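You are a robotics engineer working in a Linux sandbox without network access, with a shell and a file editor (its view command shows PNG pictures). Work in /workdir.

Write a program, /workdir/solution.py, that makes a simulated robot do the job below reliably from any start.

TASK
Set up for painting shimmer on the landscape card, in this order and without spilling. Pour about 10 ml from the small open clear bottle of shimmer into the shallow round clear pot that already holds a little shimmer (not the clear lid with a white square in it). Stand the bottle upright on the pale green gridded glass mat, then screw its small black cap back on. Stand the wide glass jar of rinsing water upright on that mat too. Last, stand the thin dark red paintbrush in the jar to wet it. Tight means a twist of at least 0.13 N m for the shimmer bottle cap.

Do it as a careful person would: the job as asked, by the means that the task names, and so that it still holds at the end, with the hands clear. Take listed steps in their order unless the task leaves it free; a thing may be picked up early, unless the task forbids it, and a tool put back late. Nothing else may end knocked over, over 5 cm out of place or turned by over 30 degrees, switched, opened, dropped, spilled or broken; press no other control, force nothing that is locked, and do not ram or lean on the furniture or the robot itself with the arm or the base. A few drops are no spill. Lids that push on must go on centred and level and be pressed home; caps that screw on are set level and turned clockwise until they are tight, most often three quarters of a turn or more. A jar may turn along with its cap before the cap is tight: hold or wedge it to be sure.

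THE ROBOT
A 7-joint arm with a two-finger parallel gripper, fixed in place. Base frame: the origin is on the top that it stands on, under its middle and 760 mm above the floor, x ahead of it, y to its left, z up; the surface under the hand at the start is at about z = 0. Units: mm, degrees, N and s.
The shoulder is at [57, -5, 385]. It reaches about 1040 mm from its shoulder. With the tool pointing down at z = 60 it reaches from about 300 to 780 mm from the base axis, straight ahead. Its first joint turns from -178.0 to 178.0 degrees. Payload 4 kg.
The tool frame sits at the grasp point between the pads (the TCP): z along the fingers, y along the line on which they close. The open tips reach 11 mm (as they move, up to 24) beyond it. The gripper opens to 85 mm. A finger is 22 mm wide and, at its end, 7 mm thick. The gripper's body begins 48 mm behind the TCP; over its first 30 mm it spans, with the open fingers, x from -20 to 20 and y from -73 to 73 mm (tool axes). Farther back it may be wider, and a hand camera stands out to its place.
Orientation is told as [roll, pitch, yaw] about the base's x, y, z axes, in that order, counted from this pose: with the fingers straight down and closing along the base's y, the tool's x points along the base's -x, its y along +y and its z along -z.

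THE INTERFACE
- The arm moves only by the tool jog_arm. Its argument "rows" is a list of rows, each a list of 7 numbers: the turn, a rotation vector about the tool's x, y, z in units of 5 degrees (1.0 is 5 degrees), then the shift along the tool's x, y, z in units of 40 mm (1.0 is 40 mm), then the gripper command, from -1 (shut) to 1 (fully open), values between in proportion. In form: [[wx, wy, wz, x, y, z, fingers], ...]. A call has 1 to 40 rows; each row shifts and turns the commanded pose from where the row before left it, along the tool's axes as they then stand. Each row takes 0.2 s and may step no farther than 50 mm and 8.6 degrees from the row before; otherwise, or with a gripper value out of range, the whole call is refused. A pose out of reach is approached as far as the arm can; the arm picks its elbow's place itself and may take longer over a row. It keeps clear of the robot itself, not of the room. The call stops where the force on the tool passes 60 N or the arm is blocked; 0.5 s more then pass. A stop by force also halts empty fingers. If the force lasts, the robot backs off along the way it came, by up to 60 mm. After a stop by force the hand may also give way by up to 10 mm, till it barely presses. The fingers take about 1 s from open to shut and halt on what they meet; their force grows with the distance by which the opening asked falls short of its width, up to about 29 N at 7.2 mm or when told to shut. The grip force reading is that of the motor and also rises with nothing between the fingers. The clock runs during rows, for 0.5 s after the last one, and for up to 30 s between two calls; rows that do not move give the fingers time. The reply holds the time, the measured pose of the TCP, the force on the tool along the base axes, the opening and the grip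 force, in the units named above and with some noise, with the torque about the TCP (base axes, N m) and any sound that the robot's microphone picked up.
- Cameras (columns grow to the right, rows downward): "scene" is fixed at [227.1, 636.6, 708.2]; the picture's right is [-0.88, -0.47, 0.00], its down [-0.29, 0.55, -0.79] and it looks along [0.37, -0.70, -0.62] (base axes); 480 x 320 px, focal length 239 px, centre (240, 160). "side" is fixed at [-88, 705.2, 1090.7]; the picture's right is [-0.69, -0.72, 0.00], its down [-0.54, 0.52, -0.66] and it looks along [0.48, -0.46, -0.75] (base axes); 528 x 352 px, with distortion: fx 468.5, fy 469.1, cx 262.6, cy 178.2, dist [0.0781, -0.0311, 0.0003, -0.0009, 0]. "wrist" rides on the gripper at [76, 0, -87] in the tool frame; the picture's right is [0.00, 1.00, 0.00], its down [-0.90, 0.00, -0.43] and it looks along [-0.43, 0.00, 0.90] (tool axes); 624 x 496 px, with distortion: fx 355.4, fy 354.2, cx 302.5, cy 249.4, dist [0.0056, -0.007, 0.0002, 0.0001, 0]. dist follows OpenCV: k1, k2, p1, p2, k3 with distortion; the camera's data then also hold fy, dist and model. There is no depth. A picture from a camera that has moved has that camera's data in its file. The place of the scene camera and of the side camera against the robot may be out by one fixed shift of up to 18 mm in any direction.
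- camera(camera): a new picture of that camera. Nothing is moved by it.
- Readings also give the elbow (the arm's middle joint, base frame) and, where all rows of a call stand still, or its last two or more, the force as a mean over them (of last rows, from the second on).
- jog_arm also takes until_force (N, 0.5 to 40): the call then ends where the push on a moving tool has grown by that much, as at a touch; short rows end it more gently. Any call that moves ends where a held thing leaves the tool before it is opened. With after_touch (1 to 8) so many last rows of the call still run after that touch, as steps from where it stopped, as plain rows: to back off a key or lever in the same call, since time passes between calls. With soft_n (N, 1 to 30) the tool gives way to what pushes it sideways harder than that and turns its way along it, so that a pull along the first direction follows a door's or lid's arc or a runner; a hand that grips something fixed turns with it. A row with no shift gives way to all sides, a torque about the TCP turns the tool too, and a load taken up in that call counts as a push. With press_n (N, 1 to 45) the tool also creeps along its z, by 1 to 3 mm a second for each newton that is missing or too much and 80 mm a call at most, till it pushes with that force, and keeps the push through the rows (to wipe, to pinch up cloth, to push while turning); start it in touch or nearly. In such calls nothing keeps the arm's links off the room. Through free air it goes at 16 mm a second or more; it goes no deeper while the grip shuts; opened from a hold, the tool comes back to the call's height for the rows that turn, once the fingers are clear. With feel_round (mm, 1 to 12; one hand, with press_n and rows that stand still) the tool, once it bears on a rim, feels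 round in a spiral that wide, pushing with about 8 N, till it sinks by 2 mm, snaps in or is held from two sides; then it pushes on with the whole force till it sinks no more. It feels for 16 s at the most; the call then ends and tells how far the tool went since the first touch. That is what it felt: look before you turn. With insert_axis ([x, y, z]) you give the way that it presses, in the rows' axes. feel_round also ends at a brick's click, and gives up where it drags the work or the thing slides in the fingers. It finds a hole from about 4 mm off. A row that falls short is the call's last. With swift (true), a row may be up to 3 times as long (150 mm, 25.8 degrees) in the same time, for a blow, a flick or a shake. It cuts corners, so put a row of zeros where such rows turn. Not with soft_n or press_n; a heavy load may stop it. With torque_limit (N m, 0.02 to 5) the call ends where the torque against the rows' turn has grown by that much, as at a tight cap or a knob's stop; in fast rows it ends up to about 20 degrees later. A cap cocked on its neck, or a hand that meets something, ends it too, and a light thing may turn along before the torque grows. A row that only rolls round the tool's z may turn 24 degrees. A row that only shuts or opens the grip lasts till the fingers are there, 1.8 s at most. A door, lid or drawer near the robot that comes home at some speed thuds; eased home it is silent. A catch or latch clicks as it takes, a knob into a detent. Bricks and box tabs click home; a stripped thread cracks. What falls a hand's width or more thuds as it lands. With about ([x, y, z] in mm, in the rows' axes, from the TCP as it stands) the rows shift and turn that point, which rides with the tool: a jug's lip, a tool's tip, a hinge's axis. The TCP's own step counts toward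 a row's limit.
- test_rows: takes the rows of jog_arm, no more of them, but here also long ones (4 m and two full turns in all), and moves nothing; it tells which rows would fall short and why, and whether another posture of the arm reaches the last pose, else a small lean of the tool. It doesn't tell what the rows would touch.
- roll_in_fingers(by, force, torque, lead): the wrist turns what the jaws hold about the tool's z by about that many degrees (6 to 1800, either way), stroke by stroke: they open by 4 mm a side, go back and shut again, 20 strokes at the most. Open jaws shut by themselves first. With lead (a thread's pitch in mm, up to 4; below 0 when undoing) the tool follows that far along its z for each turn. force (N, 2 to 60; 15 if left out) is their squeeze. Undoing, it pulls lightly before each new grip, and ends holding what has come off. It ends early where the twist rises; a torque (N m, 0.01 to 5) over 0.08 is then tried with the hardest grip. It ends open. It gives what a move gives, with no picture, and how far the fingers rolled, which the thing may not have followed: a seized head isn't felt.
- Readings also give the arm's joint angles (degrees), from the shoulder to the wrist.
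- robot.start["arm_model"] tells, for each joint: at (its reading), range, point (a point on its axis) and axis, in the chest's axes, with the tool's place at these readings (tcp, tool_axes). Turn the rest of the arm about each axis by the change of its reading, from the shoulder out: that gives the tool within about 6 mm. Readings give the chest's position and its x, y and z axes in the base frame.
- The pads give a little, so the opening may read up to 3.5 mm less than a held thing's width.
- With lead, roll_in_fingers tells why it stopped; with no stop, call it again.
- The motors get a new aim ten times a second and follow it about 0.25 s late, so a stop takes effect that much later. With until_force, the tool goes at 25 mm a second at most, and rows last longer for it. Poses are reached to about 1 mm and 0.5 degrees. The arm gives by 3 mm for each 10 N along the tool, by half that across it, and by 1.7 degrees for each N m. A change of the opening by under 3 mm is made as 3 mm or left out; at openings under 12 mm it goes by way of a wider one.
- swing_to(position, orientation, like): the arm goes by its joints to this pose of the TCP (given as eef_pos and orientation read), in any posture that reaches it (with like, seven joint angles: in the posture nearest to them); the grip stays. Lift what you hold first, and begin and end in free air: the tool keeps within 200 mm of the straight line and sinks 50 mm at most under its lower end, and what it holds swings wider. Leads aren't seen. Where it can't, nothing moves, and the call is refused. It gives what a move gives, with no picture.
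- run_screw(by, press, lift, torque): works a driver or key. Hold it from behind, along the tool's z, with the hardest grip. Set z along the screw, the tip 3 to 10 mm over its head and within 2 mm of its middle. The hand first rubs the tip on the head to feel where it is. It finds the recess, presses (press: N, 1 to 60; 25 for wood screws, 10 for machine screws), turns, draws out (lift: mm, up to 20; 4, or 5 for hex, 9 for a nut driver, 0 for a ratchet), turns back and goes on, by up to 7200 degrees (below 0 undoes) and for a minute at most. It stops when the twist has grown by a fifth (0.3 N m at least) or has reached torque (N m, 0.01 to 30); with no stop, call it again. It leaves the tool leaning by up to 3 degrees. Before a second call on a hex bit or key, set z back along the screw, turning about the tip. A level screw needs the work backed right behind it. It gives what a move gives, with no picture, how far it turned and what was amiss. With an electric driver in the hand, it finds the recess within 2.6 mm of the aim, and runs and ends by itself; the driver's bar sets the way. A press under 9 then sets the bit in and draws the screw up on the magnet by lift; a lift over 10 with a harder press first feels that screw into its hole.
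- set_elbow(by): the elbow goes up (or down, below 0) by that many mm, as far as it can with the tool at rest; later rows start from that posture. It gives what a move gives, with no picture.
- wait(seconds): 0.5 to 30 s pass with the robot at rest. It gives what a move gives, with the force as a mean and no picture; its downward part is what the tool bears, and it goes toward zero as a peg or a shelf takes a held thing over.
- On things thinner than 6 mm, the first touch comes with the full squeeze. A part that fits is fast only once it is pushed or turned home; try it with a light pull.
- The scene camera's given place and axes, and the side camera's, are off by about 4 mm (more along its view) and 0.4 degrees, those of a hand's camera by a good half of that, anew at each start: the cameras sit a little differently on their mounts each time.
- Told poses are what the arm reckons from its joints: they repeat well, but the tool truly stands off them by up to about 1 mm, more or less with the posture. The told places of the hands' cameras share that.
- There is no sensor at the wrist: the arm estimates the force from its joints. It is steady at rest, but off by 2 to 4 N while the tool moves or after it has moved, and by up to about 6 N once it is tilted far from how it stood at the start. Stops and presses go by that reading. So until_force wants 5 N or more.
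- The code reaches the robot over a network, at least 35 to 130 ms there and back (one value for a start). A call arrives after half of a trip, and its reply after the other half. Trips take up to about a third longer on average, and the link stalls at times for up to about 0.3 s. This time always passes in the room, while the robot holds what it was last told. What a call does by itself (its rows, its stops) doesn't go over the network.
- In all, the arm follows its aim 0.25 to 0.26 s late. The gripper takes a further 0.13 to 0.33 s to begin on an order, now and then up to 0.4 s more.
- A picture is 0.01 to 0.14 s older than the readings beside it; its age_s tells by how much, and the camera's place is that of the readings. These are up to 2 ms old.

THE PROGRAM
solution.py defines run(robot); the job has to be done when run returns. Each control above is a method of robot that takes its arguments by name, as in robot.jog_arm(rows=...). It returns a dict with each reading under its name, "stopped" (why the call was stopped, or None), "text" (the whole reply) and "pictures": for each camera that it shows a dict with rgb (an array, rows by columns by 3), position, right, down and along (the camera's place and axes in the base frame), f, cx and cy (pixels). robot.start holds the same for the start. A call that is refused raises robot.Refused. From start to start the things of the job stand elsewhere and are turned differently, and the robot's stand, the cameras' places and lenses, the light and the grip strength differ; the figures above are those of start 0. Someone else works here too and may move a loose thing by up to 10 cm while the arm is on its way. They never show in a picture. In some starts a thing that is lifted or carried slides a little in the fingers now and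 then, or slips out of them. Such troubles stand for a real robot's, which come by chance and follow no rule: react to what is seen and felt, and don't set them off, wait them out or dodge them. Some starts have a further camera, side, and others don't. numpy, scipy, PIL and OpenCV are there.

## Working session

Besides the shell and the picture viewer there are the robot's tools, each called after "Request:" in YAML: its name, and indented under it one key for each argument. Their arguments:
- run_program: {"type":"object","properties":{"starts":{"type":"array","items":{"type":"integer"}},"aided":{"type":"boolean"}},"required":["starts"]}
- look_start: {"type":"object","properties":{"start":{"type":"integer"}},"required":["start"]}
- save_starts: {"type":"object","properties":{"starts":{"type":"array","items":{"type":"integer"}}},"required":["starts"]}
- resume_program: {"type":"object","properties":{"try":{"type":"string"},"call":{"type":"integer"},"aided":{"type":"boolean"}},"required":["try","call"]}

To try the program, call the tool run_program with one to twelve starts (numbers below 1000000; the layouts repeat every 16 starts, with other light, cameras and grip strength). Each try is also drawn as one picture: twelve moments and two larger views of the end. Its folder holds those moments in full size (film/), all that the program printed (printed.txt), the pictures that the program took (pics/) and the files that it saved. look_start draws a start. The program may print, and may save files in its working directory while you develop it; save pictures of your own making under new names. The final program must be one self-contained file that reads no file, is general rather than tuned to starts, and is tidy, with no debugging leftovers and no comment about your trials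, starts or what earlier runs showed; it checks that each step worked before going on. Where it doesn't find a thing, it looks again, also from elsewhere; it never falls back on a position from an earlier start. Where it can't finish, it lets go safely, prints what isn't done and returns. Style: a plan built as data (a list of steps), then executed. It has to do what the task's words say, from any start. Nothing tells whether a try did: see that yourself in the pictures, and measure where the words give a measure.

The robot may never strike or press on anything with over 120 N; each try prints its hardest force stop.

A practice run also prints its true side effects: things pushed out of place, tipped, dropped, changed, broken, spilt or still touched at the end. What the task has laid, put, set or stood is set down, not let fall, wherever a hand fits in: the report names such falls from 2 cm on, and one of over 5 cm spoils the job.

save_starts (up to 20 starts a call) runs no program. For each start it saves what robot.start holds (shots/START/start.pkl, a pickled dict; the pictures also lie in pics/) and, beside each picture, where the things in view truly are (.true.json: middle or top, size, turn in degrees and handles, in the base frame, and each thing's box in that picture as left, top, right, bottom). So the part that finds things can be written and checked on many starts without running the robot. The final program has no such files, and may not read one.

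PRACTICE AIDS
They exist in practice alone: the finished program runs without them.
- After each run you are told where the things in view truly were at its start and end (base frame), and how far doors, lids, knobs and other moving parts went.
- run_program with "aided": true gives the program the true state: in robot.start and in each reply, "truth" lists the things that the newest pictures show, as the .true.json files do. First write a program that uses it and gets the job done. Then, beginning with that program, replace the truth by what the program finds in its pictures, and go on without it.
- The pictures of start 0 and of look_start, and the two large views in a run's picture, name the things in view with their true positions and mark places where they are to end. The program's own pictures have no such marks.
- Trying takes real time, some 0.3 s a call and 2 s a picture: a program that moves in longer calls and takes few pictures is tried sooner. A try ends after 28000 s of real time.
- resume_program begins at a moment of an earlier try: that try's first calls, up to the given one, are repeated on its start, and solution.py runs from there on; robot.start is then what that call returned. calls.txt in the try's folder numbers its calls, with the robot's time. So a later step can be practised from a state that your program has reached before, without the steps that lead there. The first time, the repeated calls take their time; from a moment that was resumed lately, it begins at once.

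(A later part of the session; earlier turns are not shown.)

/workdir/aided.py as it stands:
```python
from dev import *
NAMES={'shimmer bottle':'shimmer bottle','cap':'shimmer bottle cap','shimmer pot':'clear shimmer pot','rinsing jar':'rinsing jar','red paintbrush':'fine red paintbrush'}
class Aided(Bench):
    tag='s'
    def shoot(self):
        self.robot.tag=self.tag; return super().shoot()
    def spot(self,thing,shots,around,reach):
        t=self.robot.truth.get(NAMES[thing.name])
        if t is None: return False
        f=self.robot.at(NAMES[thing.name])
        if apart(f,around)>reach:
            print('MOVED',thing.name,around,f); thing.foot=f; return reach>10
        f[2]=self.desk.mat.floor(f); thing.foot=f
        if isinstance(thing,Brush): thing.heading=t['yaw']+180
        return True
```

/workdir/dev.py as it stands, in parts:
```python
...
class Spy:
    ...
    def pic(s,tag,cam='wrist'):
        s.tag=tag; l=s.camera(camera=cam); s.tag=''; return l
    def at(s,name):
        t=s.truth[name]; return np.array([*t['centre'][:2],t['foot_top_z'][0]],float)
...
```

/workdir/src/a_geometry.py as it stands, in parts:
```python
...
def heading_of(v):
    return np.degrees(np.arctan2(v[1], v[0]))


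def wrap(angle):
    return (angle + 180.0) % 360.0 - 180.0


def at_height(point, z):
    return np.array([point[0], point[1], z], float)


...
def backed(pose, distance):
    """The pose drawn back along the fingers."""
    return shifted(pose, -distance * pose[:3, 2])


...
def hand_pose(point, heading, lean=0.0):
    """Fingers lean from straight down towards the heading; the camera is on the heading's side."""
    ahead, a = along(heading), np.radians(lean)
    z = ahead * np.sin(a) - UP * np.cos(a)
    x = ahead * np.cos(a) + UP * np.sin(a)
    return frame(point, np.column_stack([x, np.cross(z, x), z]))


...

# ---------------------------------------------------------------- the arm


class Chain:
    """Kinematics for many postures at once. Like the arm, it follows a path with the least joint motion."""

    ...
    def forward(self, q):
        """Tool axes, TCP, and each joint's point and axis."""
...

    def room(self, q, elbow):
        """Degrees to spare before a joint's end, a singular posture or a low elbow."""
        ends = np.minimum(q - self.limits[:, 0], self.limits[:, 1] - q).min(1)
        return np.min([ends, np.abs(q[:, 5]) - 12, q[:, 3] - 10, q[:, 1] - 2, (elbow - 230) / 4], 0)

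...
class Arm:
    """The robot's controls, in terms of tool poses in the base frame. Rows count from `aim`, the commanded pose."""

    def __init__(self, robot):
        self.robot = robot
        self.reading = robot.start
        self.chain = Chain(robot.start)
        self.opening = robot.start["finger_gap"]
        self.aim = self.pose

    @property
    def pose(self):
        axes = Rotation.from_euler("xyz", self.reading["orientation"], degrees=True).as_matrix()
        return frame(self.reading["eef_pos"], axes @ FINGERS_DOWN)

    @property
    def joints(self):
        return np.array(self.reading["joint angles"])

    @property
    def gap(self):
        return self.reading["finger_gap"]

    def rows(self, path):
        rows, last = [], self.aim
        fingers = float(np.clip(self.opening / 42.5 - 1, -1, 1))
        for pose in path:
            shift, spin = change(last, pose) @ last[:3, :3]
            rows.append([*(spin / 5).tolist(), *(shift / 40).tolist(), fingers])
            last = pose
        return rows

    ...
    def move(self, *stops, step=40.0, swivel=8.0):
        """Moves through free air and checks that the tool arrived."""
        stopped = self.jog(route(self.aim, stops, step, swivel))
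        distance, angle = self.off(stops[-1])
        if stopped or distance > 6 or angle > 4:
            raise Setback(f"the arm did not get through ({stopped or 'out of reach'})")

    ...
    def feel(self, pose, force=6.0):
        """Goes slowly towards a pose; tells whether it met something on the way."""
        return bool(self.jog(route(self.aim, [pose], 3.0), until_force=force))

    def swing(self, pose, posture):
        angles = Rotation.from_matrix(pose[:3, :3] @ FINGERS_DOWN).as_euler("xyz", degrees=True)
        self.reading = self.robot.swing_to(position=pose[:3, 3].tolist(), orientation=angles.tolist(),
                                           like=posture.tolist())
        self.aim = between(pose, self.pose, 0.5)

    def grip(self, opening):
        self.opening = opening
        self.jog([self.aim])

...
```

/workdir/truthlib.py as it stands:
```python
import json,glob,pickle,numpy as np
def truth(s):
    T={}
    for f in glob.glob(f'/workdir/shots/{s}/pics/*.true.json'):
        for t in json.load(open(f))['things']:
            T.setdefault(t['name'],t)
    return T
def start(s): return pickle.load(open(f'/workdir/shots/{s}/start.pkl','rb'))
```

Request:
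resume_program:
  try: "009_start3"
  call: 80
  aided: true

```text
start 3: the program ran to its end; ended at 319 s after 218 calls; force stops 0; side effects: shimmer bottle is still touched; picture: runs/015_start3/film.png
truly, at the start (base frame, mm): shimmer bottle middle [489.0, 568.0, 37.0], turned 20.0 degrees; clear shimmer pot middle [508.0, 458.0, 15.0], turned 103.0 degrees; glass craft mat middle [383.0, 340.0, 3.0], turned 0.0 degrees; rinsing jar middle [306.0, 740.0, 37.0], turned 71.0 degrees; fine red paintbrush middle [292.0, 410.0, 7.0], turned -85.0 degrees; sealed leaf stamp pack middle [160.0, 758.0, 390.0], turned 0.0 degrees; ochre pastel lid middle [123.0, 401.0, 12.0], turned 86.0 degrees; peach pastel lid middle [117.0, 492.0, 12.0], turned 103.0 degrees; ochre pastel pan middle [123.0, 401.0, 7.0], turned 86.0 degrees; peach pastel pan middle [117.0, 492.0, 7.0], turned 103.0 degrees; blue paintbrush middle [130.0, 573.0, 9.0], turned 0.0 degrees; white brush tray middle [130.0, 595.0, 7.0], turned 0.0 degrees; yellow paintbrush middle [130.0, 610.0, 8.0], turned 0.0 degrees; empty cellophane sleeve middle [51.0, 292.0, 1.0], its own corners [[26.0, 219.0, 0.0], [108.0, 239.0, 1.0], [76.0, 365.0, 2.0], [-6.0, 345.0, 2.0]], 100% lying open
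truly, at the end (base frame, mm): shimmer bottle middle [421.0, 471.0, 47.0], turned 23.0 degrees; clear shimmer pot middle [508.0, 458.0, 15.0], turned 103.0 degrees; glass craft mat middle [383.0, 340.0, 3.0], turned 0.0 degrees; rinsing jar middle [306.0, 740.0, 37.0], turned 71.0 degrees; fine red paintbrush middle [292.0, 410.0, 7.0], turned -85.0 degrees; white mixing cup middle [415.0, 575.0, 20.0], turned 0.0 degrees; landscape card middle [438.0, 348.0, 7.0], turned -46.0 degrees; clear pot lid middle [633.0, 485.0, 5.0], turned -134.0 degrees; small glaze swatch middle [636.0, 484.0, 3.0], turned 28.0 degrees; with love foam sticker middle [420.0, 695.0, 1.0], turned 3.0 degrees; cloud stencil pack middle [624.0, 322.0, 4.0], turned 9.0 degrees; get well foam sticker middle [420.0, 725.0, 1.0], turned 3.0 degrees; sticker backing sheet middle [420.0, 725.0, 0.0], turned 3.0 degrees; small bead dish middle [530.0, 715.0, 12.0], turned 0.0 degrees; red rubber stamp strip middle [644.0, 327.0, 2.0], turned -9.0 degrees; good luck foam sticker middle [420.0, 755.0, 1.0], turned 3.0 degrees
shut [421.1, 471.2, 49.9] [0.0, -0.1, 52.6] [-0.5, 1.5, 0.8] Mz -0.13 22 36.8 ([421.0, 471.0], 23.0, 0) 
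press [422.5, 473.1, 49.7] [0.0, -0.2, 52.6] [-5.2, -5.6, 25.7] Mz -0.12 22 36.8 ([422.0, 473.0], 23.0, 0) 
drag 3 1 [0.7, -1.8, -5.0, -6.1, -7.6, -8.9, -9.7, -9.0, -9.4, -9.2] -24.0
d [415.0, 462.9, 49.8] [0.0, -1.9, 52.6] [4.7, 6.9, 25.1] Mz -0.1 24 36.8 ([415.0, 463.0], 23.0, 1) 
drag 3 -1 [-4.1, -0.3, 1.6, 4.1, 8.1, 8.9, 7.6, 8.0, 8.8, 7.5] -26.0
d [422.1, 472.7, 49.8] [0.0, -0.4, 52.6] [-5.5, -5.4, 25.0] Mz -0.04 22 36.8 ([422.0, 472.0], 23.0, 1) 
drag 4 1 [-1.6, -3.5, -5.4, -6.0, -6.3, -5.3, -6.6, -7.5, -9.4, -8.0] -24.5
d [412.8, 486.0, 49.9] [-0.6, -1.0, 52.3] [5.8, -5.2, 25.2] Mz 0.17 20 36.8 ([412.0, 486.0], 23.0, 1) 
drag 4 -1 [-5.4, -2.1, -0.2, 2.1, 3.9, 6.1, 8.4, 8.7, 9.4, 8.0] -25.0
d [419.1, 481.9, 49.5] [0.6, -1.1, 52.8] [-6.2, 4.6, 23.7] Mz 0.02 22 36.8 ([419.0, 482.0], 24.0, 1) 
spin 25 1 -0.105 +- 0.013
s [428.0, 475.1, 49.3] [0.8, 0.0, -47.2] [1.9, 0.0, 25.9] Mz -0.11 -66 36.8 ([428.0, 476.0], -76.0, 1) 
spin 25 -1 -0.271 +- 0.014
s [424.3, 478.2, 49.4] [0.1, -1.0, 52.6] [0.2, 3.0, 22.6] Mz -0.21 23 36.8 ([424.0, 478.0], 24.0, 0) 
spin 0 1 -0.163 +- 0.013
s [421.5, 471.0, 53.4] [0.1, 0.0, -47.5] [0.2, 1.9, -1.9] Mz -0.1 -66 36.8 ([421.0, 472.0], -76.0, 1) 
spin 0 -1 -0.214 +- 0.012
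s [421.0, 471.1, 54.3] [0.0, 0.1, 52.3] [0.8, 0.2, -1.7] Mz -0.15 23 36.8 ([421.0, 471.0], 23.0, 1)
```

```bash
cd /workdir; cat > t_comp.py <<'E'
from dev import *
from truthlib import start
c=Chain(start(3))
for q in ([53.8,58.1,2.6,72.2,-2.9,48.9,-126.3],[26,75,-66,72,68,73,145],[39,58,-27,72,28,56,-61],[0,30,0,120,0,30,0],[0,70,0,45,0,65,0]):
    spin,tcp,pts,ax=c.forward(np.array([q],float)); J=np.cross(ax[0],tcp[0]-pts[0])
    for w in ([1,1,1,1,1,1,1],[1,1,1,1,2,2,2],[1,1,1,1,4,4,4],[1,1,2,2,4,4,4]):
        C=J.T@(np.array(w)[:,None]*J); print(tcp[0].round(),w,(C[:,2]/C[2,2]).round(2),(C[2,2]/1e5).round(2),(np.diag(C)/C[2,2]).round(2))
E
python t_comp.py
```

```text
[425. 478.  94.] [1, 1, 1, 1, 1, 1, 1] [0.42 0.58 1.  ] 4.22 [1.49 1.3  1.  ]
[425. 478.  94.] [1, 1, 1, 1, 2, 2, 2] [0.43 0.58 1.  ] 4.22 [1.66 1.49 1.  ]
[425. 478.  94.] [1, 1, 1, 1, 4, 4, 4] [0.43 0.58 1.  ] 4.22 [2.   1.86 1.  ]
[425. 478.  94.] [1, 1, 2, 2, 4, 4, 4] [0.53 0.72 1.  ] 4.82 [2.37 2.22 1.  ]
[421. 471. 103.] [1, 1, 1, 1, 1, 1, 1] [0.31 0.47 1.  ] 3.67 [1.55 1.04 1.  ]
[421. 471. 103.] [1, 1, 1, 1, 2, 2, 2] [0.31 0.47 1.  ] 3.67 [1.79 1.3  1.  ]
[421. 471. 103.] [1, 1, 1, 1, 4, 4, 4] [0.31 0.47 1.  ] 3.67 [2.27 1.82 1.  ]
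[421. 471. 103.] [1, 1, 2, 2, 4, 4, 4] [0.21 0.62 1.  ] 4.52 [2.28 1.79 1.  ]
[425. 470. 129.] [1, 1, 1, 1, 1, 1, 1] [0.37 0.53 1.  ] 4.06 [1.5 1.2 1. ]
[425. 470. 129.] [1, 1, 1, 1, 2, 2, 2] [0.37 0.53 1.  ] 4.06 [1.67 1.43 1.  ]
[425. 470. 129.] [1, 1, 1, 1, 4, 4, 4] [0.37 0.53 1.  ] 4.06 [2.01 1.88 1.  ]
[425. 470. 129.] [1, 1, 2, 2, 4, 4, 4] [0.39 0.71 1.  ] 4.76 [2.3 2.1 1. ]
[428.   1. 167.] [1, 1, 1, 1, 1, 1, 1] [1.07 0.02 1.  ] 1.6 [3.01 2.14 1.  ]
[428.   1. 167.] [1, 1, 1, 1, 2, 2, 2] [1.07 0.02 1.  ] 1.6 [3.61 2.29 1.  ]
[428.   1. 167.] [1, 1, 1, 1, 4, 4, 4] [1.07 0.02 1.  ] 1.6 [4.81 2.58 1.  ]
[428.   1. 167.] [1, 1, 2, 2, 4, 4, 4] [1.42 0.03 1.  ] 1.85 [6.   3.23 1.  ]
[740.   1.  86.] [1, 1, 1, 1, 1, 1, 1] [0.6  0.01 1.  ] 5.44 [0.7  1.48 1.  ]
[740.   1.  86.] [1, 1, 1, 1, 2, 2, 2] [0.6  0.01 1.  ] 5.44 [0.88 1.62 1.  ]
[740.   1.  86.] [1, 1, 1, 1, 4, 4, 4] [0.6  0.01 1.  ] 5.44 [1.23 1.91 1.  ]
[740.   1.  86.] [1, 1, 2, 2, 4, 4, 4] [0.73 0.02 1.  ] 6.25 [1.38 2.09 1.  ]
```

```bash
cd /workdir; python - <<'E'
p='src/a_geometry.py'; s=open(p).read()
s=s.replace('''    def room(self, q, elbow):''','''    def give(self, q):
        """The shift and the rotation vector (degrees) by which the tool yields to a newton from below."""
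        _, tcp, points, axes = self.forward(q[None])
        levers = np.cross(axes[0], tcp[0] - points[0])
        angles = levers[:, 2] / JOINT_STIFFNESS
        return np.array([angles @ levers, np.degrees(angles @ axes[0])])

    def room(self, q, elbow):''')
s=s.replace('''# ---------------------------------------------------------------- the arm

''','''# ---------------------------------------------------------------- the arm

JOINT_STIFFNESS = 1e6

''')
s=s.replace('''        self.aim = self.pose

''','''        self.aim, self.bearing_down = self.pose, 0.0

''',1)
s=s.replace('''    def swing(self, pose, posture):''','''    def press(self, force, twist=0.0, rate=6.0):
        """Bears down with a force, making up for the arm's sideways give, and then twists clockwise."""
        shift, spin = (self.bearing_down - force) * self.chain.give(self.joints) * [1, 1, 0] @ self.pose[:3, :3]
        fingers, strokes = self.fingers, int(np.ceil(twist / rate))
        rows = 2 * [[*(spin / 10).tolist(), *(shift / 80).tolist(), fingers]] + 4 * [[0, 0, 0, 0, 0, 0, fingers]]
        rows += strokes * [[0, 0, twist / max(strokes, 1) / 5, 0, 0, 0, fingers]]
        self.reading = self.robot.jog_arm(rows=rows, press_n=force)
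        self.aim, self.bearing_down = self.pose, force
        return self.reading["stopped"]

    def swing(self, pose, posture):''')
s=s.replace('''    def rows(self, path):
        rows, last = [], self.aim
        fingers = float(np.clip(self.opening / 42.5 - 1, -1, 1))
''','''    @property
    def fingers(self):
        return float(np.clip(self.opening / 42.5 - 1, -1, 1))

    def rows(self, path):
        rows, last = [], self.aim
''').replace("*(shift / 40).tolist(), fingers])","*(shift / 40).tolist(), self.fingers])")
open(p,'w').write(s)
E
cat > solution.py <<'E'
import sys
sys.path.insert(0,'/workdir')
from aided import *
from truthlib import start
def run(robot):
    robot.start.setdefault('arm_model',start(3)['arm_model'])
    r=Spy(robot,False); a=Arm(r); a.opening=0
    r.pic('x')
    b=r.at('shimmer bottle')
    h=heading_of(a.pose[:3,0])
    P=lambda z,dh=0:hand_pose(at_height(b,z),h+dh)
    def log(tag,pic=True):
        R=a.reading; s=''
        if pic:
            r.pic(tag); B=r.truth['shimmer bottle']; C=r.truth['shimmer bottle cap']; s=(B['centre'][:2],B['yaw'],B['tilt'],'rel',wrap(C['yaw']-B['yaw']),C['foot_top_z'])
        print(tag,R['eef_pos'],R['orientation'],R['wrist_force'],round(a.joints[6]),R['finger_gap'],*s,(R['stopped'] or '')[:40],*[l for l in R['text'].split('\n') if 'sound' in l or 'hear' in l])
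    a.move(P(126,125),P(126,250)); h+=250
    a.move(P(110)); a.feel(P(85),6); log('touch')
    a.press(12,160); log('12'); a.press(12,160); log('12')
    a.press(1); a.bearing_down=0; log('unload')
    p=a.pose[:3,3]; h=heading_of(a.pose[:3,0]); a.grip(45)
    a.move(hand_pose(p,h+150),hand_pose(p,h+310)); a.grip(0); log('shut')
    for n,t in ((10,70),(10,30),(20,40),(20,30),(30,40),(30,30)): a.press(n,t,4); log(str(n))
    a.press(1); a.bearing_down=0; log('unload'); a.grip(45)
    b=r.at('shimmer bottle'); h=heading_of(a.pose[:3,0])
    a.move(P(115),P(115,100),P(115,200)); h+=200; a.grip(4); a.feel(P(98)); log('top')
    for n,t in ((20,0),(35,0),(35,40),(45,40),(45,40)): a.press(n,t,4); log(str(n))
    a.press(20); a.press(1); log('unload'); a.move(backed(a.aim,40)); log('up')
E
```

```text
(no output)
```

Request:
resume_program:
  try: "009_start3"
  call: 96
  aided: true

```text
start 3: the program crashed; ended at 265 s after 48 calls; force stops 0; side effects: none; picture: runs/016_start3/film.png
truly, at the start (base frame, mm): shimmer bottle middle [489.0, 568.0, 37.0], turned 20.0 degrees; clear shimmer pot middle [508.0, 458.0, 15.0], turned 103.0 degrees; glass craft mat middle [383.0, 340.0, 3.0], turned 0.0 degrees; rinsing jar middle [306.0, 740.0, 37.0], turned 71.0 degrees; fine red paintbrush middle [292.0, 410.0, 7.0], turned -85.0 degrees; sealed leaf stamp pack middle [160.0, 758.0, 390.0], turned 0.0 degrees; ochre pastel lid middle [123.0, 401.0, 12.0], turned 86.0 degrees; peach pastel lid middle [117.0, 492.0, 12.0], turned 103.0 degrees; ochre pastel pan middle [123.0, 401.0, 7.0], turned 86.0 degrees; peach pastel pan middle [117.0, 492.0, 7.0], turned 103.0 degrees; blue paintbrush middle [130.0, 573.0, 9.0], turned 0.0 degrees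; white brush tray middle [130.0, 595.0, 7.0], turned 0.0 degrees; yellow paintbrush middle [130.0, 610.0, 8.0], turned 0.0 degrees; empty cellophane sleeve middle [51.0, 292.0, 1.0], its own corners [[26.0, 219.0, 0.0], [108.0, 239.0, 1.0], [76.0, 365.0, 2.0], [-6.0, 345.0, 2.0]], 100% lying open
truly, at the end (base frame, mm): shimmer bottle middle [427.0, 475.0, 42.0], turned 88.0 degrees; clear shimmer pot middle [508.0, 458.0, 15.0], turned 103.0 degrees; glass craft mat middle [383.0, 340.0, 3.0], turned 0.0 degrees; rinsing jar middle [306.0, 740.0, 37.0], turned 71.0 degrees; fine red paintbrush middle [292.0, 410.0, 7.0], turned -85.0 degrees; shimmer bottle cap middle [427.0, 475.0, 75.0], turned -66.0 degrees; white mixing cup middle [415.0, 575.0, 20.0], turned 0.0 degrees; landscape card middle [438.0, 348.0, 7.0], turned -46.0 degrees; clear pot lid middle [633.0, 485.0, 5.0], turned -134.0 degrees; small glaze swatch middle [636.0, 484.0, 3.0], turned 28.0 degrees; with love foam sticker middle [420.0, 695.0, 1.0], turned 3.0 degrees; cloud stencil pack middle [624.0, 322.0, 4.0], turned 9.0 degrees; get well foam sticker middle [420.0, 725.0, 1.0], turned 3.0 degrees; sticker backing sheet middle [420.0, 725.0, 0.0], turned 3.0 degrees; small bead dish middle [530.0, 715.0, 12.0], turned 0.0 degrees; red rubber stamp strip middle [644.0, 327.0, 2.0], turned -9.0 degrees
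21.5, 471.6, 96.0] [0.0, -0.3, 69.8] [-0.3, -0.1, -0.4] 160 25.5 [422.0, 472.0] 9.0 0 rel -79.0 [69.0, 83.0] 
10 [422.6, 472.3, 95.5] [0.1, -0.4, 0.1] [0.0, 0.6, 8.8] 95 25.5 [423.0, 473.0] -9.0 0 rel -130.0 [68.0, 82.0] 
10 [423.0, 471.8, 95.5] [0.1, -0.1, -30.2] [-0.4, 1.5, 11.3] 68 25.5 [423.0, 472.0] -38.0 0 rel -132.0 [68.0, 82.0] 
20 [422.8, 471.6, 95.2] [0.3, 0.0, -69.9] [-1.1, 0.5, 22.0] 33 25.5 [423.0, 472.0] -71.0 0 rel -138.0 [68.0, 82.0] 
20 [422.9, 471.8, 95.2] [0.1, 0.2, -99.8] [0.6, 0.4, 21.0] 8 25.5 [423.0, 472.0] -101.0 0 rel -138.0 [68.0, 82.0] 
30 [423.2, 472.7, 94.9] [-0.1, 0.1, -139.6] [-1.4, -0.8, 29.1] -25 25.5 [423.0, 473.0] -133.0 0 rel -146.0 [68.0, 82.0] 
30 [423.2, 472.8, 94.9] [-0.1, 0.4, -169.7] [-0.4, -0.6, 30.7] -50 25.5 [424.0, 473.0] -163.0 0 rel -146.0 [68.0, 82.0] 
unload [423.4, 472.8, 95.2] [-0.1, 0.3, -170.0] [-0.1, -0.5, 2.1] -50 25.5 [424.0, 473.0] -164.0 0 rel -145.0 [68.0, 82.0] 
top [424.6, 472.7, 106.5] [0.2, -0.2, 29.8] [0.9, 0.6, 0.5] 125 0.0 [423.0, 474.0] -164.0 1 rel -145.0 [68.0, 83.0] stopped in row 5: the force on the tool 
20 [424.6, 472.3, 105.5] [0.0, 0.2, 29.6] [-0.1, 0.7, 20.1] 125 0.0 [424.0, 473.0] -164.0 0 rel -146.0 [68.0, 82.0] 
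35 [424.2, 472.2, 105.2] [0.0, -0.2, 29.8] [0.7, -1.0, 35.8] 124 0.0 [424.0, 473.0] -164.0 0 rel -145.0 [68.0, 82.0] 
35 [423.4, 473.3, 105.1] [-0.1, -0.1, -9.8] [0.9, 0.1, 34.1] 89 0.0 [424.0, 475.0] 165.0 0 rel -153.0 [68.0, 82.0] 
45 [424.1, 474.4, 104.8] [0.0, 0.0, -49.6] [0.4, -0.6, 44.5] 54 0.0 [425.0, 476.0] 128.0 0 rel -155.0 [68.0, 82.0] 
45 [425.2, 473.9, 104.8] [0.2, 0.2, -89.6] [-0.4, 0.3, 44.7] 19 0.0 [427.0, 475.0] 89.0 0 rel -155.0 [68.0, 82.0] 
unload [424.5, 473.8, 105.9] [0.0, 0.2, -90.2] [0.9, 1.0, 2.5] 19 0.0 [426.0, 475.0] 88.0 1 rel -154.0 [68.0, 82.0] 
Traceback (most recent call last):
  File "solution.py", line 28, in run
    a.press(20); a.press(1); log('unload'); a.move(backed(a.aim,40)); log('up')
                                            ~~~~~~^^^^^^^^^^^^^^^^^^
  File "/workdir/src/a_geometry.py", line 277, in move
    raise Setback(f"the arm did not get through ({stopped or 'out of reach'})")
dev.Setback: the arm did not get through (stopped in row 1: the held thing left the tool; the commanded pose is now the measured one)
```

```bash
cd /workdir && ls && wc -l src/*.py && cat src/0_head.py src/a_geometry.py
```

```text
__pycache__
aided.py
cam0.py
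dev.py
exp1.py
fake.py
kin0.py
lib0.py
mont.py
pics
runs
shots
solution.py
src
start0
t_cal.py
t_col.py
t_comp.py
t_desk.py
t_lamp.py
t_lev.py
t_plate.py
tmp
truthlib.py
   10 src/0_head.py
  312 src/a_geometry.py
  151 src/b_shots.py
  137 src/c_desk.py
   73 src/d_pilot.py
  228 src/f_job.py
  911 total
import functools
import itertools
from dataclasses import dataclass

import cv2
import numpy as np
from scipy import ndimage, optimize
from scipy.spatial.transform import Rotation


# ---------------------------------------------------------------- geometry

UP = np.array([0.0, 0.0, 1.0])
FINGERS_DOWN = np.diag([-1.0, 1.0, -1.0])


class Trouble(Exception):
    """A step cannot be finished."""


class Setback(Trouble):
    """Something went amiss that a fresh attempt at the step may mend."""


def unit(v):
    return v / np.linalg.norm(v, axis=-1, keepdims=True)


def turn(vector):
    """Rotation matrix of a rotation vector in degrees."""
    return Rotation.from_rotvec(vector, degrees=True).as_matrix()


def along(heading):
    """Level unit vector(s) of a heading in degrees."""
    a = np.radians(heading)
    return np.stack([np.cos(a), np.sin(a), np.zeros_like(a)], -1)


def heading_of(v):
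    return np.degrees(np.arctan2(v[1], v[0]))


def wrap(angle):
    return (angle + 180.0) % 360.0 - 180.0


def at_height(point, z):
    return np.array([point[0], point[1], z], float)


def apart(a, b):
    """Level distance between points."""
    return np.linalg.norm(np.asarray(a)[..., :2] - np.asarray(b)[..., :2], axis=-1)


def frame(origin, axes=np.eye(3)):
    pose = np.eye(4)
    pose[:3, :3], pose[:3, 3] = axes, origin
    return pose


def shifted(pose, shift):
    return frame(pose[:3, 3] + shift, pose[:3, :3])


def backed(pose, distance):
    """The pose drawn back along the fingers."""
    return shifted(pose, -distance * pose[:3, 2])


def raised(pose, z):
    """The pose lifted to at least this height."""
    return shifted(pose, max(0.0, z - pose[2, 3]) * UP)


def placed(pose, points):
    return np.asarray(points) @ pose[:3, :3].T + pose[:3, 3]


def hand_pose(point, heading, lean=0.0):
    """Fingers lean from straight down towards the heading; the camera is on the heading's side."""
    ahead, a = along(heading), np.radians(lean)
    z = ahead * np.sin(a) - UP * np.cos(a)
    x = ahead * np.cos(a) + UP * np.sin(a)
    return frame(point, np.column_stack([x, np.cross(z, x), z]))


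def change(start, stop):
    """The shift, and the rotation vector in degrees, from one pose to another."""
    spin = Rotation.from_matrix(stop[:3, :3] @ start[:3, :3].T).as_rotvec(degrees=True)
    return np.array([stop[:3, 3] - start[:3, 3], spin])


def between(start, stop, parts):
    """The pose(s) so far along from one pose to another."""
    shift, spin = change(start, stop)
    parts = np.asarray(parts)[..., None]
    poses = np.zeros(parts.shape[:-1] + (4, 4)) + np.eye(4)
    poses[..., :3, :3], poses[..., :3, 3] = turn(parts * spin) @ start[:3, :3], start[:3, 3] + parts * shift
    return poses


def route(start, stops, step=40.0, swivel=8.0):
    """Evenly spaced poses from start (left out) through the stops."""
    legs = []
    for begin, end in zip([start, *stops], stops):
        distance, angle = np.linalg.norm(change(begin, end), axis=1)
        count = max(1, int(np.ceil(max(distance / step, angle / swivel))))
        legs.append(between(begin, end, np.arange(1, count + 1) / count))
    return np.concatenate(legs)


def fingertip(gap):
    """How far the tips reach beyond the TCP at this opening."""
    return float(np.interp(gap, [0, 20, 37, 60, 72, 85], [24, 24, 22.5, 19, 16, 11]))


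def hand_boxes(gap):
    """The hand as boxes (x, y and z ranges) in the tool frame; the first four are the fingers."""
    tip, half = fingertip(gap), gap / 2
    boxes = [[(-11, 11), sorted((s * half, s * (half + 13))), (tip - 38, tip)] for s in (-1, 1)]
    boxes += [[(-16, 16), sorted((s * half, s * (half + 31))), (tip - 62, tip - 38)] for s in (-1, 1)]
    wide = 61 + 0.15 * gap
    return np.array(boxes + [
        [(-20, 20), (-wide, wide), (-100, -48)],
        [(-36, 36), (-36, 36), (-320, -100)],
        [(-57, -33), (-17, 17), (-123, -85)],
        [(36, 98), (-15, 15), (-125, -84)],
        [(35, 81), (-48, 48), (-169, -139)],
    ], float)


@functools.lru_cache(maxsize=None)
def hand_points(gap):
    """Points on the surface of the hand, in the tool frame."""
    points = []
    for box in hand_boxes(gap):
        spacing = 7 if box[2, 1] > -80 else 16
        ticks = [np.linspace(lo, hi, int((hi - lo) // spacing) + 2) for lo, hi in box]
        grid = np.stack(np.meshgrid(*ticks), -1).reshape(-1, 3)
        points.append(grid[((grid == box[:, 0]) | (grid == box[:, 1])).any(1)])
    return np.concatenate(points)


# ---------------------------------------------------------------- the arm

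JOINT_STIFFNESS = 1e6


class Chain:
    """Kinematics for many postures at once. Like the arm, it follows a path with the least joint motion."""

    def __init__(self, start):
        model = start["arm_model"]
        chest = frame(start["chest position"], np.array(start["chest axes"]).T)
        self.zero = np.array(model["at"])
        self.limits = np.array(model["range"])
        self.points = placed(chest, model["point"])
        self.axes = unit(np.array(model["axis"]) @ chest[:3, :3].T)
        self.tool = chest @ frame(model["tcp"], np.array(model["tool_axes"]).T)
        self.foot = at_height(self.points[0], 0.0)

    def forward(self, q):
        """Tool axes, TCP, and each joint's point and axis."""
        angles = np.radians(q - self.zero)
        spin, shift = np.tile(np.eye(3), (len(q), 1, 1)), np.zeros((len(q), 3))
        points, axes = [], []
        for point, axis, a in zip(self.points, self.axes, angles.T[:, :, None, None]):
            points.append(spin @ point + shift)
            axes.append(spin @ axis)
            cross = np.cross(np.eye(3), axis)
            spin = spin @ (np.eye(3) + np.sin(a) * cross + (1 - np.cos(a)) * (cross @ cross))
            shift = points[-1] - spin @ point
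        return spin @ self.tool[:3, :3], spin @ self.tool[:3, 3] + shift, np.stack(points, 1), np.stack(axes, 1)

    def step(self, q, goal):
        """One Newton step towards the goal: new postures, the miss before it in mm, and the elbows' heights."""
        spin, tcp, points, axes = self.forward(q)
        twist = Rotation.from_matrix(goal[:3, :3] @ spin.transpose(0, 2, 1)).as_rotvec()
        error = np.hstack([goal[:3, 3] - tcp, 300 * twist])
        jac = np.concatenate([np.cross(axes, tcp[:, None] - points), 300 * axes], 2)
        move = jac @ np.linalg.solve(jac.transpose(0, 2, 1) @ jac + 25 * np.eye(6), error[..., None])
        move = np.degrees(move[..., 0])
        move *= np.minimum(1, 30 / (np.abs(move).max(1, keepdims=True) + 1e-9))
        return q + move, np.linalg.norm(error, axis=1), points[:, 3, 2]

    def give(self, q):
        """The shift and the rotation vector (degrees) by which the tool yields to a newton from below."""
        _, tcp, points, axes = self.forward(q[None])
        levers = np.cross(axes[0], tcp[0] - points[0])
        angles = levers[:, 2] / JOINT_STIFFNESS
        return np.array([angles @ levers, np.degrees(angles @ axes[0])])

    def room(self, q, elbow):
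        """Degrees to spare before a joint's end, a singular posture or a low elbow."""
        ends = np.minimum(q - self.limits[:, 0], self.limits[:, 1] - q).min(1)
        return np.min([ends, np.abs(q[:, 5]) - 12, q[:, 3] - 10, q[:, 1] - 2, (elbow - 230) / 4], 0)

    def postures(self, pose):
        """Postures that reach the pose, with the elbow swung to either side and the wrist either way round."""
        bearing = heading_of(pose[:3, 3] - self.foot)
        q = np.array([[bearing + 0.42 * swing, 35 + 0.3 * abs(swing), swing, 85, 0, 60, 0]
                      for swing in np.arange(-105.0, 106.0, 15.0)])
        spin, _, _, axes = self.forward(q)
        forearm, want = -axes[:, 4], pose[:3, 2]
        hinge = np.cross(forearm, want)
        q[:, 4] += np.degrees(np.arctan2((np.cross(axes[:, 5], hinge) * axes[:, 4]).sum(1), (axes[:, 5] * hinge).sum(1)))
        q[:, 5] = np.degrees(np.arccos(np.clip(forearm @ want, -1, 1)))
        spin, _, _, axes = self.forward(q)
        q[:, 6] += np.degrees(np.arctan2((np.cross(spin[:, :, 0], pose[:3, 0]) * axes[:, 6]).sum(1), spin[:, :, 0] @ pose[:3, 0]))
        for _ in range(14):
            q, miss, _ = self.step(q, pose)
        q = q[miss < 1]
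        return wrap(np.vstack([q, q * [1, 1, 1, 1, 1, -1, 1] + [0, 0, 0, 0, 180, 0, 180]]))

    def follow(self, q, path, need=0.0):
        """Where each posture ends up along the path, and the least room that it has on the way."""
        q, room = np.array(q, float), np.full(len(q), np.inf)
        for goal in path:
            live = room > need
            if not live.any():
                break
            near, _, _ = self.step(q[live], goal)
            near, miss, elbow = self.step(near, goal)
            smooth = (miss < 15) & (np.abs(near - q[live]).max(1) < 30)
            room[live] = np.minimum(room[live], np.where(smooth, self.room(near, elbow), -90))
            q[live] = near
        return q, room


class Arm:
    """The robot's controls, in terms of tool poses in the base frame. Rows count from `aim`, the commanded pose."""

    def __init__(self, robot):
        self.robot = robot
        self.reading = robot.start
        self.chain = Chain(robot.start)
        self.opening = robot.start["finger_gap"]
        self.aim, self.bearing_down = self.pose, 0.0

    @property
    def pose(self):
        axes = Rotation.from_euler("xyz", self.reading["orientation"], degrees=True).as_matrix()
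        return frame(self.reading["eef_pos"], axes @ FINGERS_DOWN)

    @property
    def joints(self):
        return np.array(self.reading["joint angles"])

    @property
    def gap(self):
        return self.reading["finger_gap"]

    @property
    def fingers(self):
        return float(np.clip(self.opening / 42.5 - 1, -1, 1))

    def rows(self, path):
        rows, last = [], self.aim
        for pose in path:
            shift, spin = change(last, pose) @ last[:3, :3]
            rows.append([*(spin / 5).tolist(), *(shift / 40).tolist(), self.fingers])
            last = pose
        return rows

    def jog(self, path, **options):
        """Runs a path; gives the reason if it was stopped."""
        for first in range(0, len(path), 40):
            part = path[first:first + 40]
            self.reading = self.robot.jog_arm(rows=self.rows(part), **options)
            arrived = not self.reading["stopped"] and self.off(part[-1])[0] < 4 and self.off(part[-1])[1] < 3
            self.aim = between(part[-1], self.pose, 0.25) if arrived else self.pose
            if not arrived:
                break
        return self.reading["stopped"]

    def off(self, pose):
        """Distance and angle from the tool to a pose."""
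        return np.linalg.norm(change(self.pose, pose), axis=1)

    def move(self, *stops, step=40.0, swivel=8.0):
        """Moves through free air and checks that the tool arrived."""
        stopped = self.jog(route(self.aim, stops, step, swivel))
        distance, angle = self.off(stops[-1])
        if stopped or distance > 6 or angle > 4:
            raise Setback(f"the arm did not get through ({stopped or 'out of reach'})")

    def settle(self, pose):
        """Trims the last fraction of a millimetre."""
        for _ in range(3):
            distance, angle = self.off(pose)
            if distance < 0.45 and angle < 0.5:
                break
            self.move(pose)

    def feel(self, pose, force=6.0):
        """Goes slowly towards a pose; tells whether it met something on the way."""
        return bool(self.jog(route(self.aim, [pose], 3.0), until_force=force))

    def press(self, force, twist=0.0, rate=6.0):
        """Bears down with a force, making up for the arm's sideways give, and then twists clockwise."""
        shift, spin = (self.bearing_down - force) * self.chain.give(self.joints) * [1, 1, 0] @ self.pose[:3, :3]
        fingers, strokes = self.fingers, int(np.ceil(twist / rate))
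        rows = 2 * [[*(spin / 10).tolist(), *(shift / 80).tolist(), fingers]] + 4 * [[0, 0, 0, 0, 0, 0, fingers]]
        rows += strokes * [[0, 0, twist / max(strokes, 1) / 5, 0, 0, 0, fingers]]
        self.reading = self.robot.jog_arm(rows=rows, press_n=force)
        self.aim, self.bearing_down = self.pose, force
        return self.reading["stopped"]

    def swing(self, pose, posture):
        angles = Rotation.from_matrix(pose[:3, :3] @ FINGERS_DOWN).as_euler("xyz", degrees=True)
        self.reading = self.robot.swing_to(position=pose[:3, 3].tolist(), orientation=angles.tolist(),
                                           like=posture.tolist())
        self.aim = between(pose, self.pose, 0.5)

    def grip(self, opening):
        self.opening = opening
        self.jog([self.aim])

    def wait(self, seconds):
        self.reading = self.robot.wait(seconds=seconds)
```

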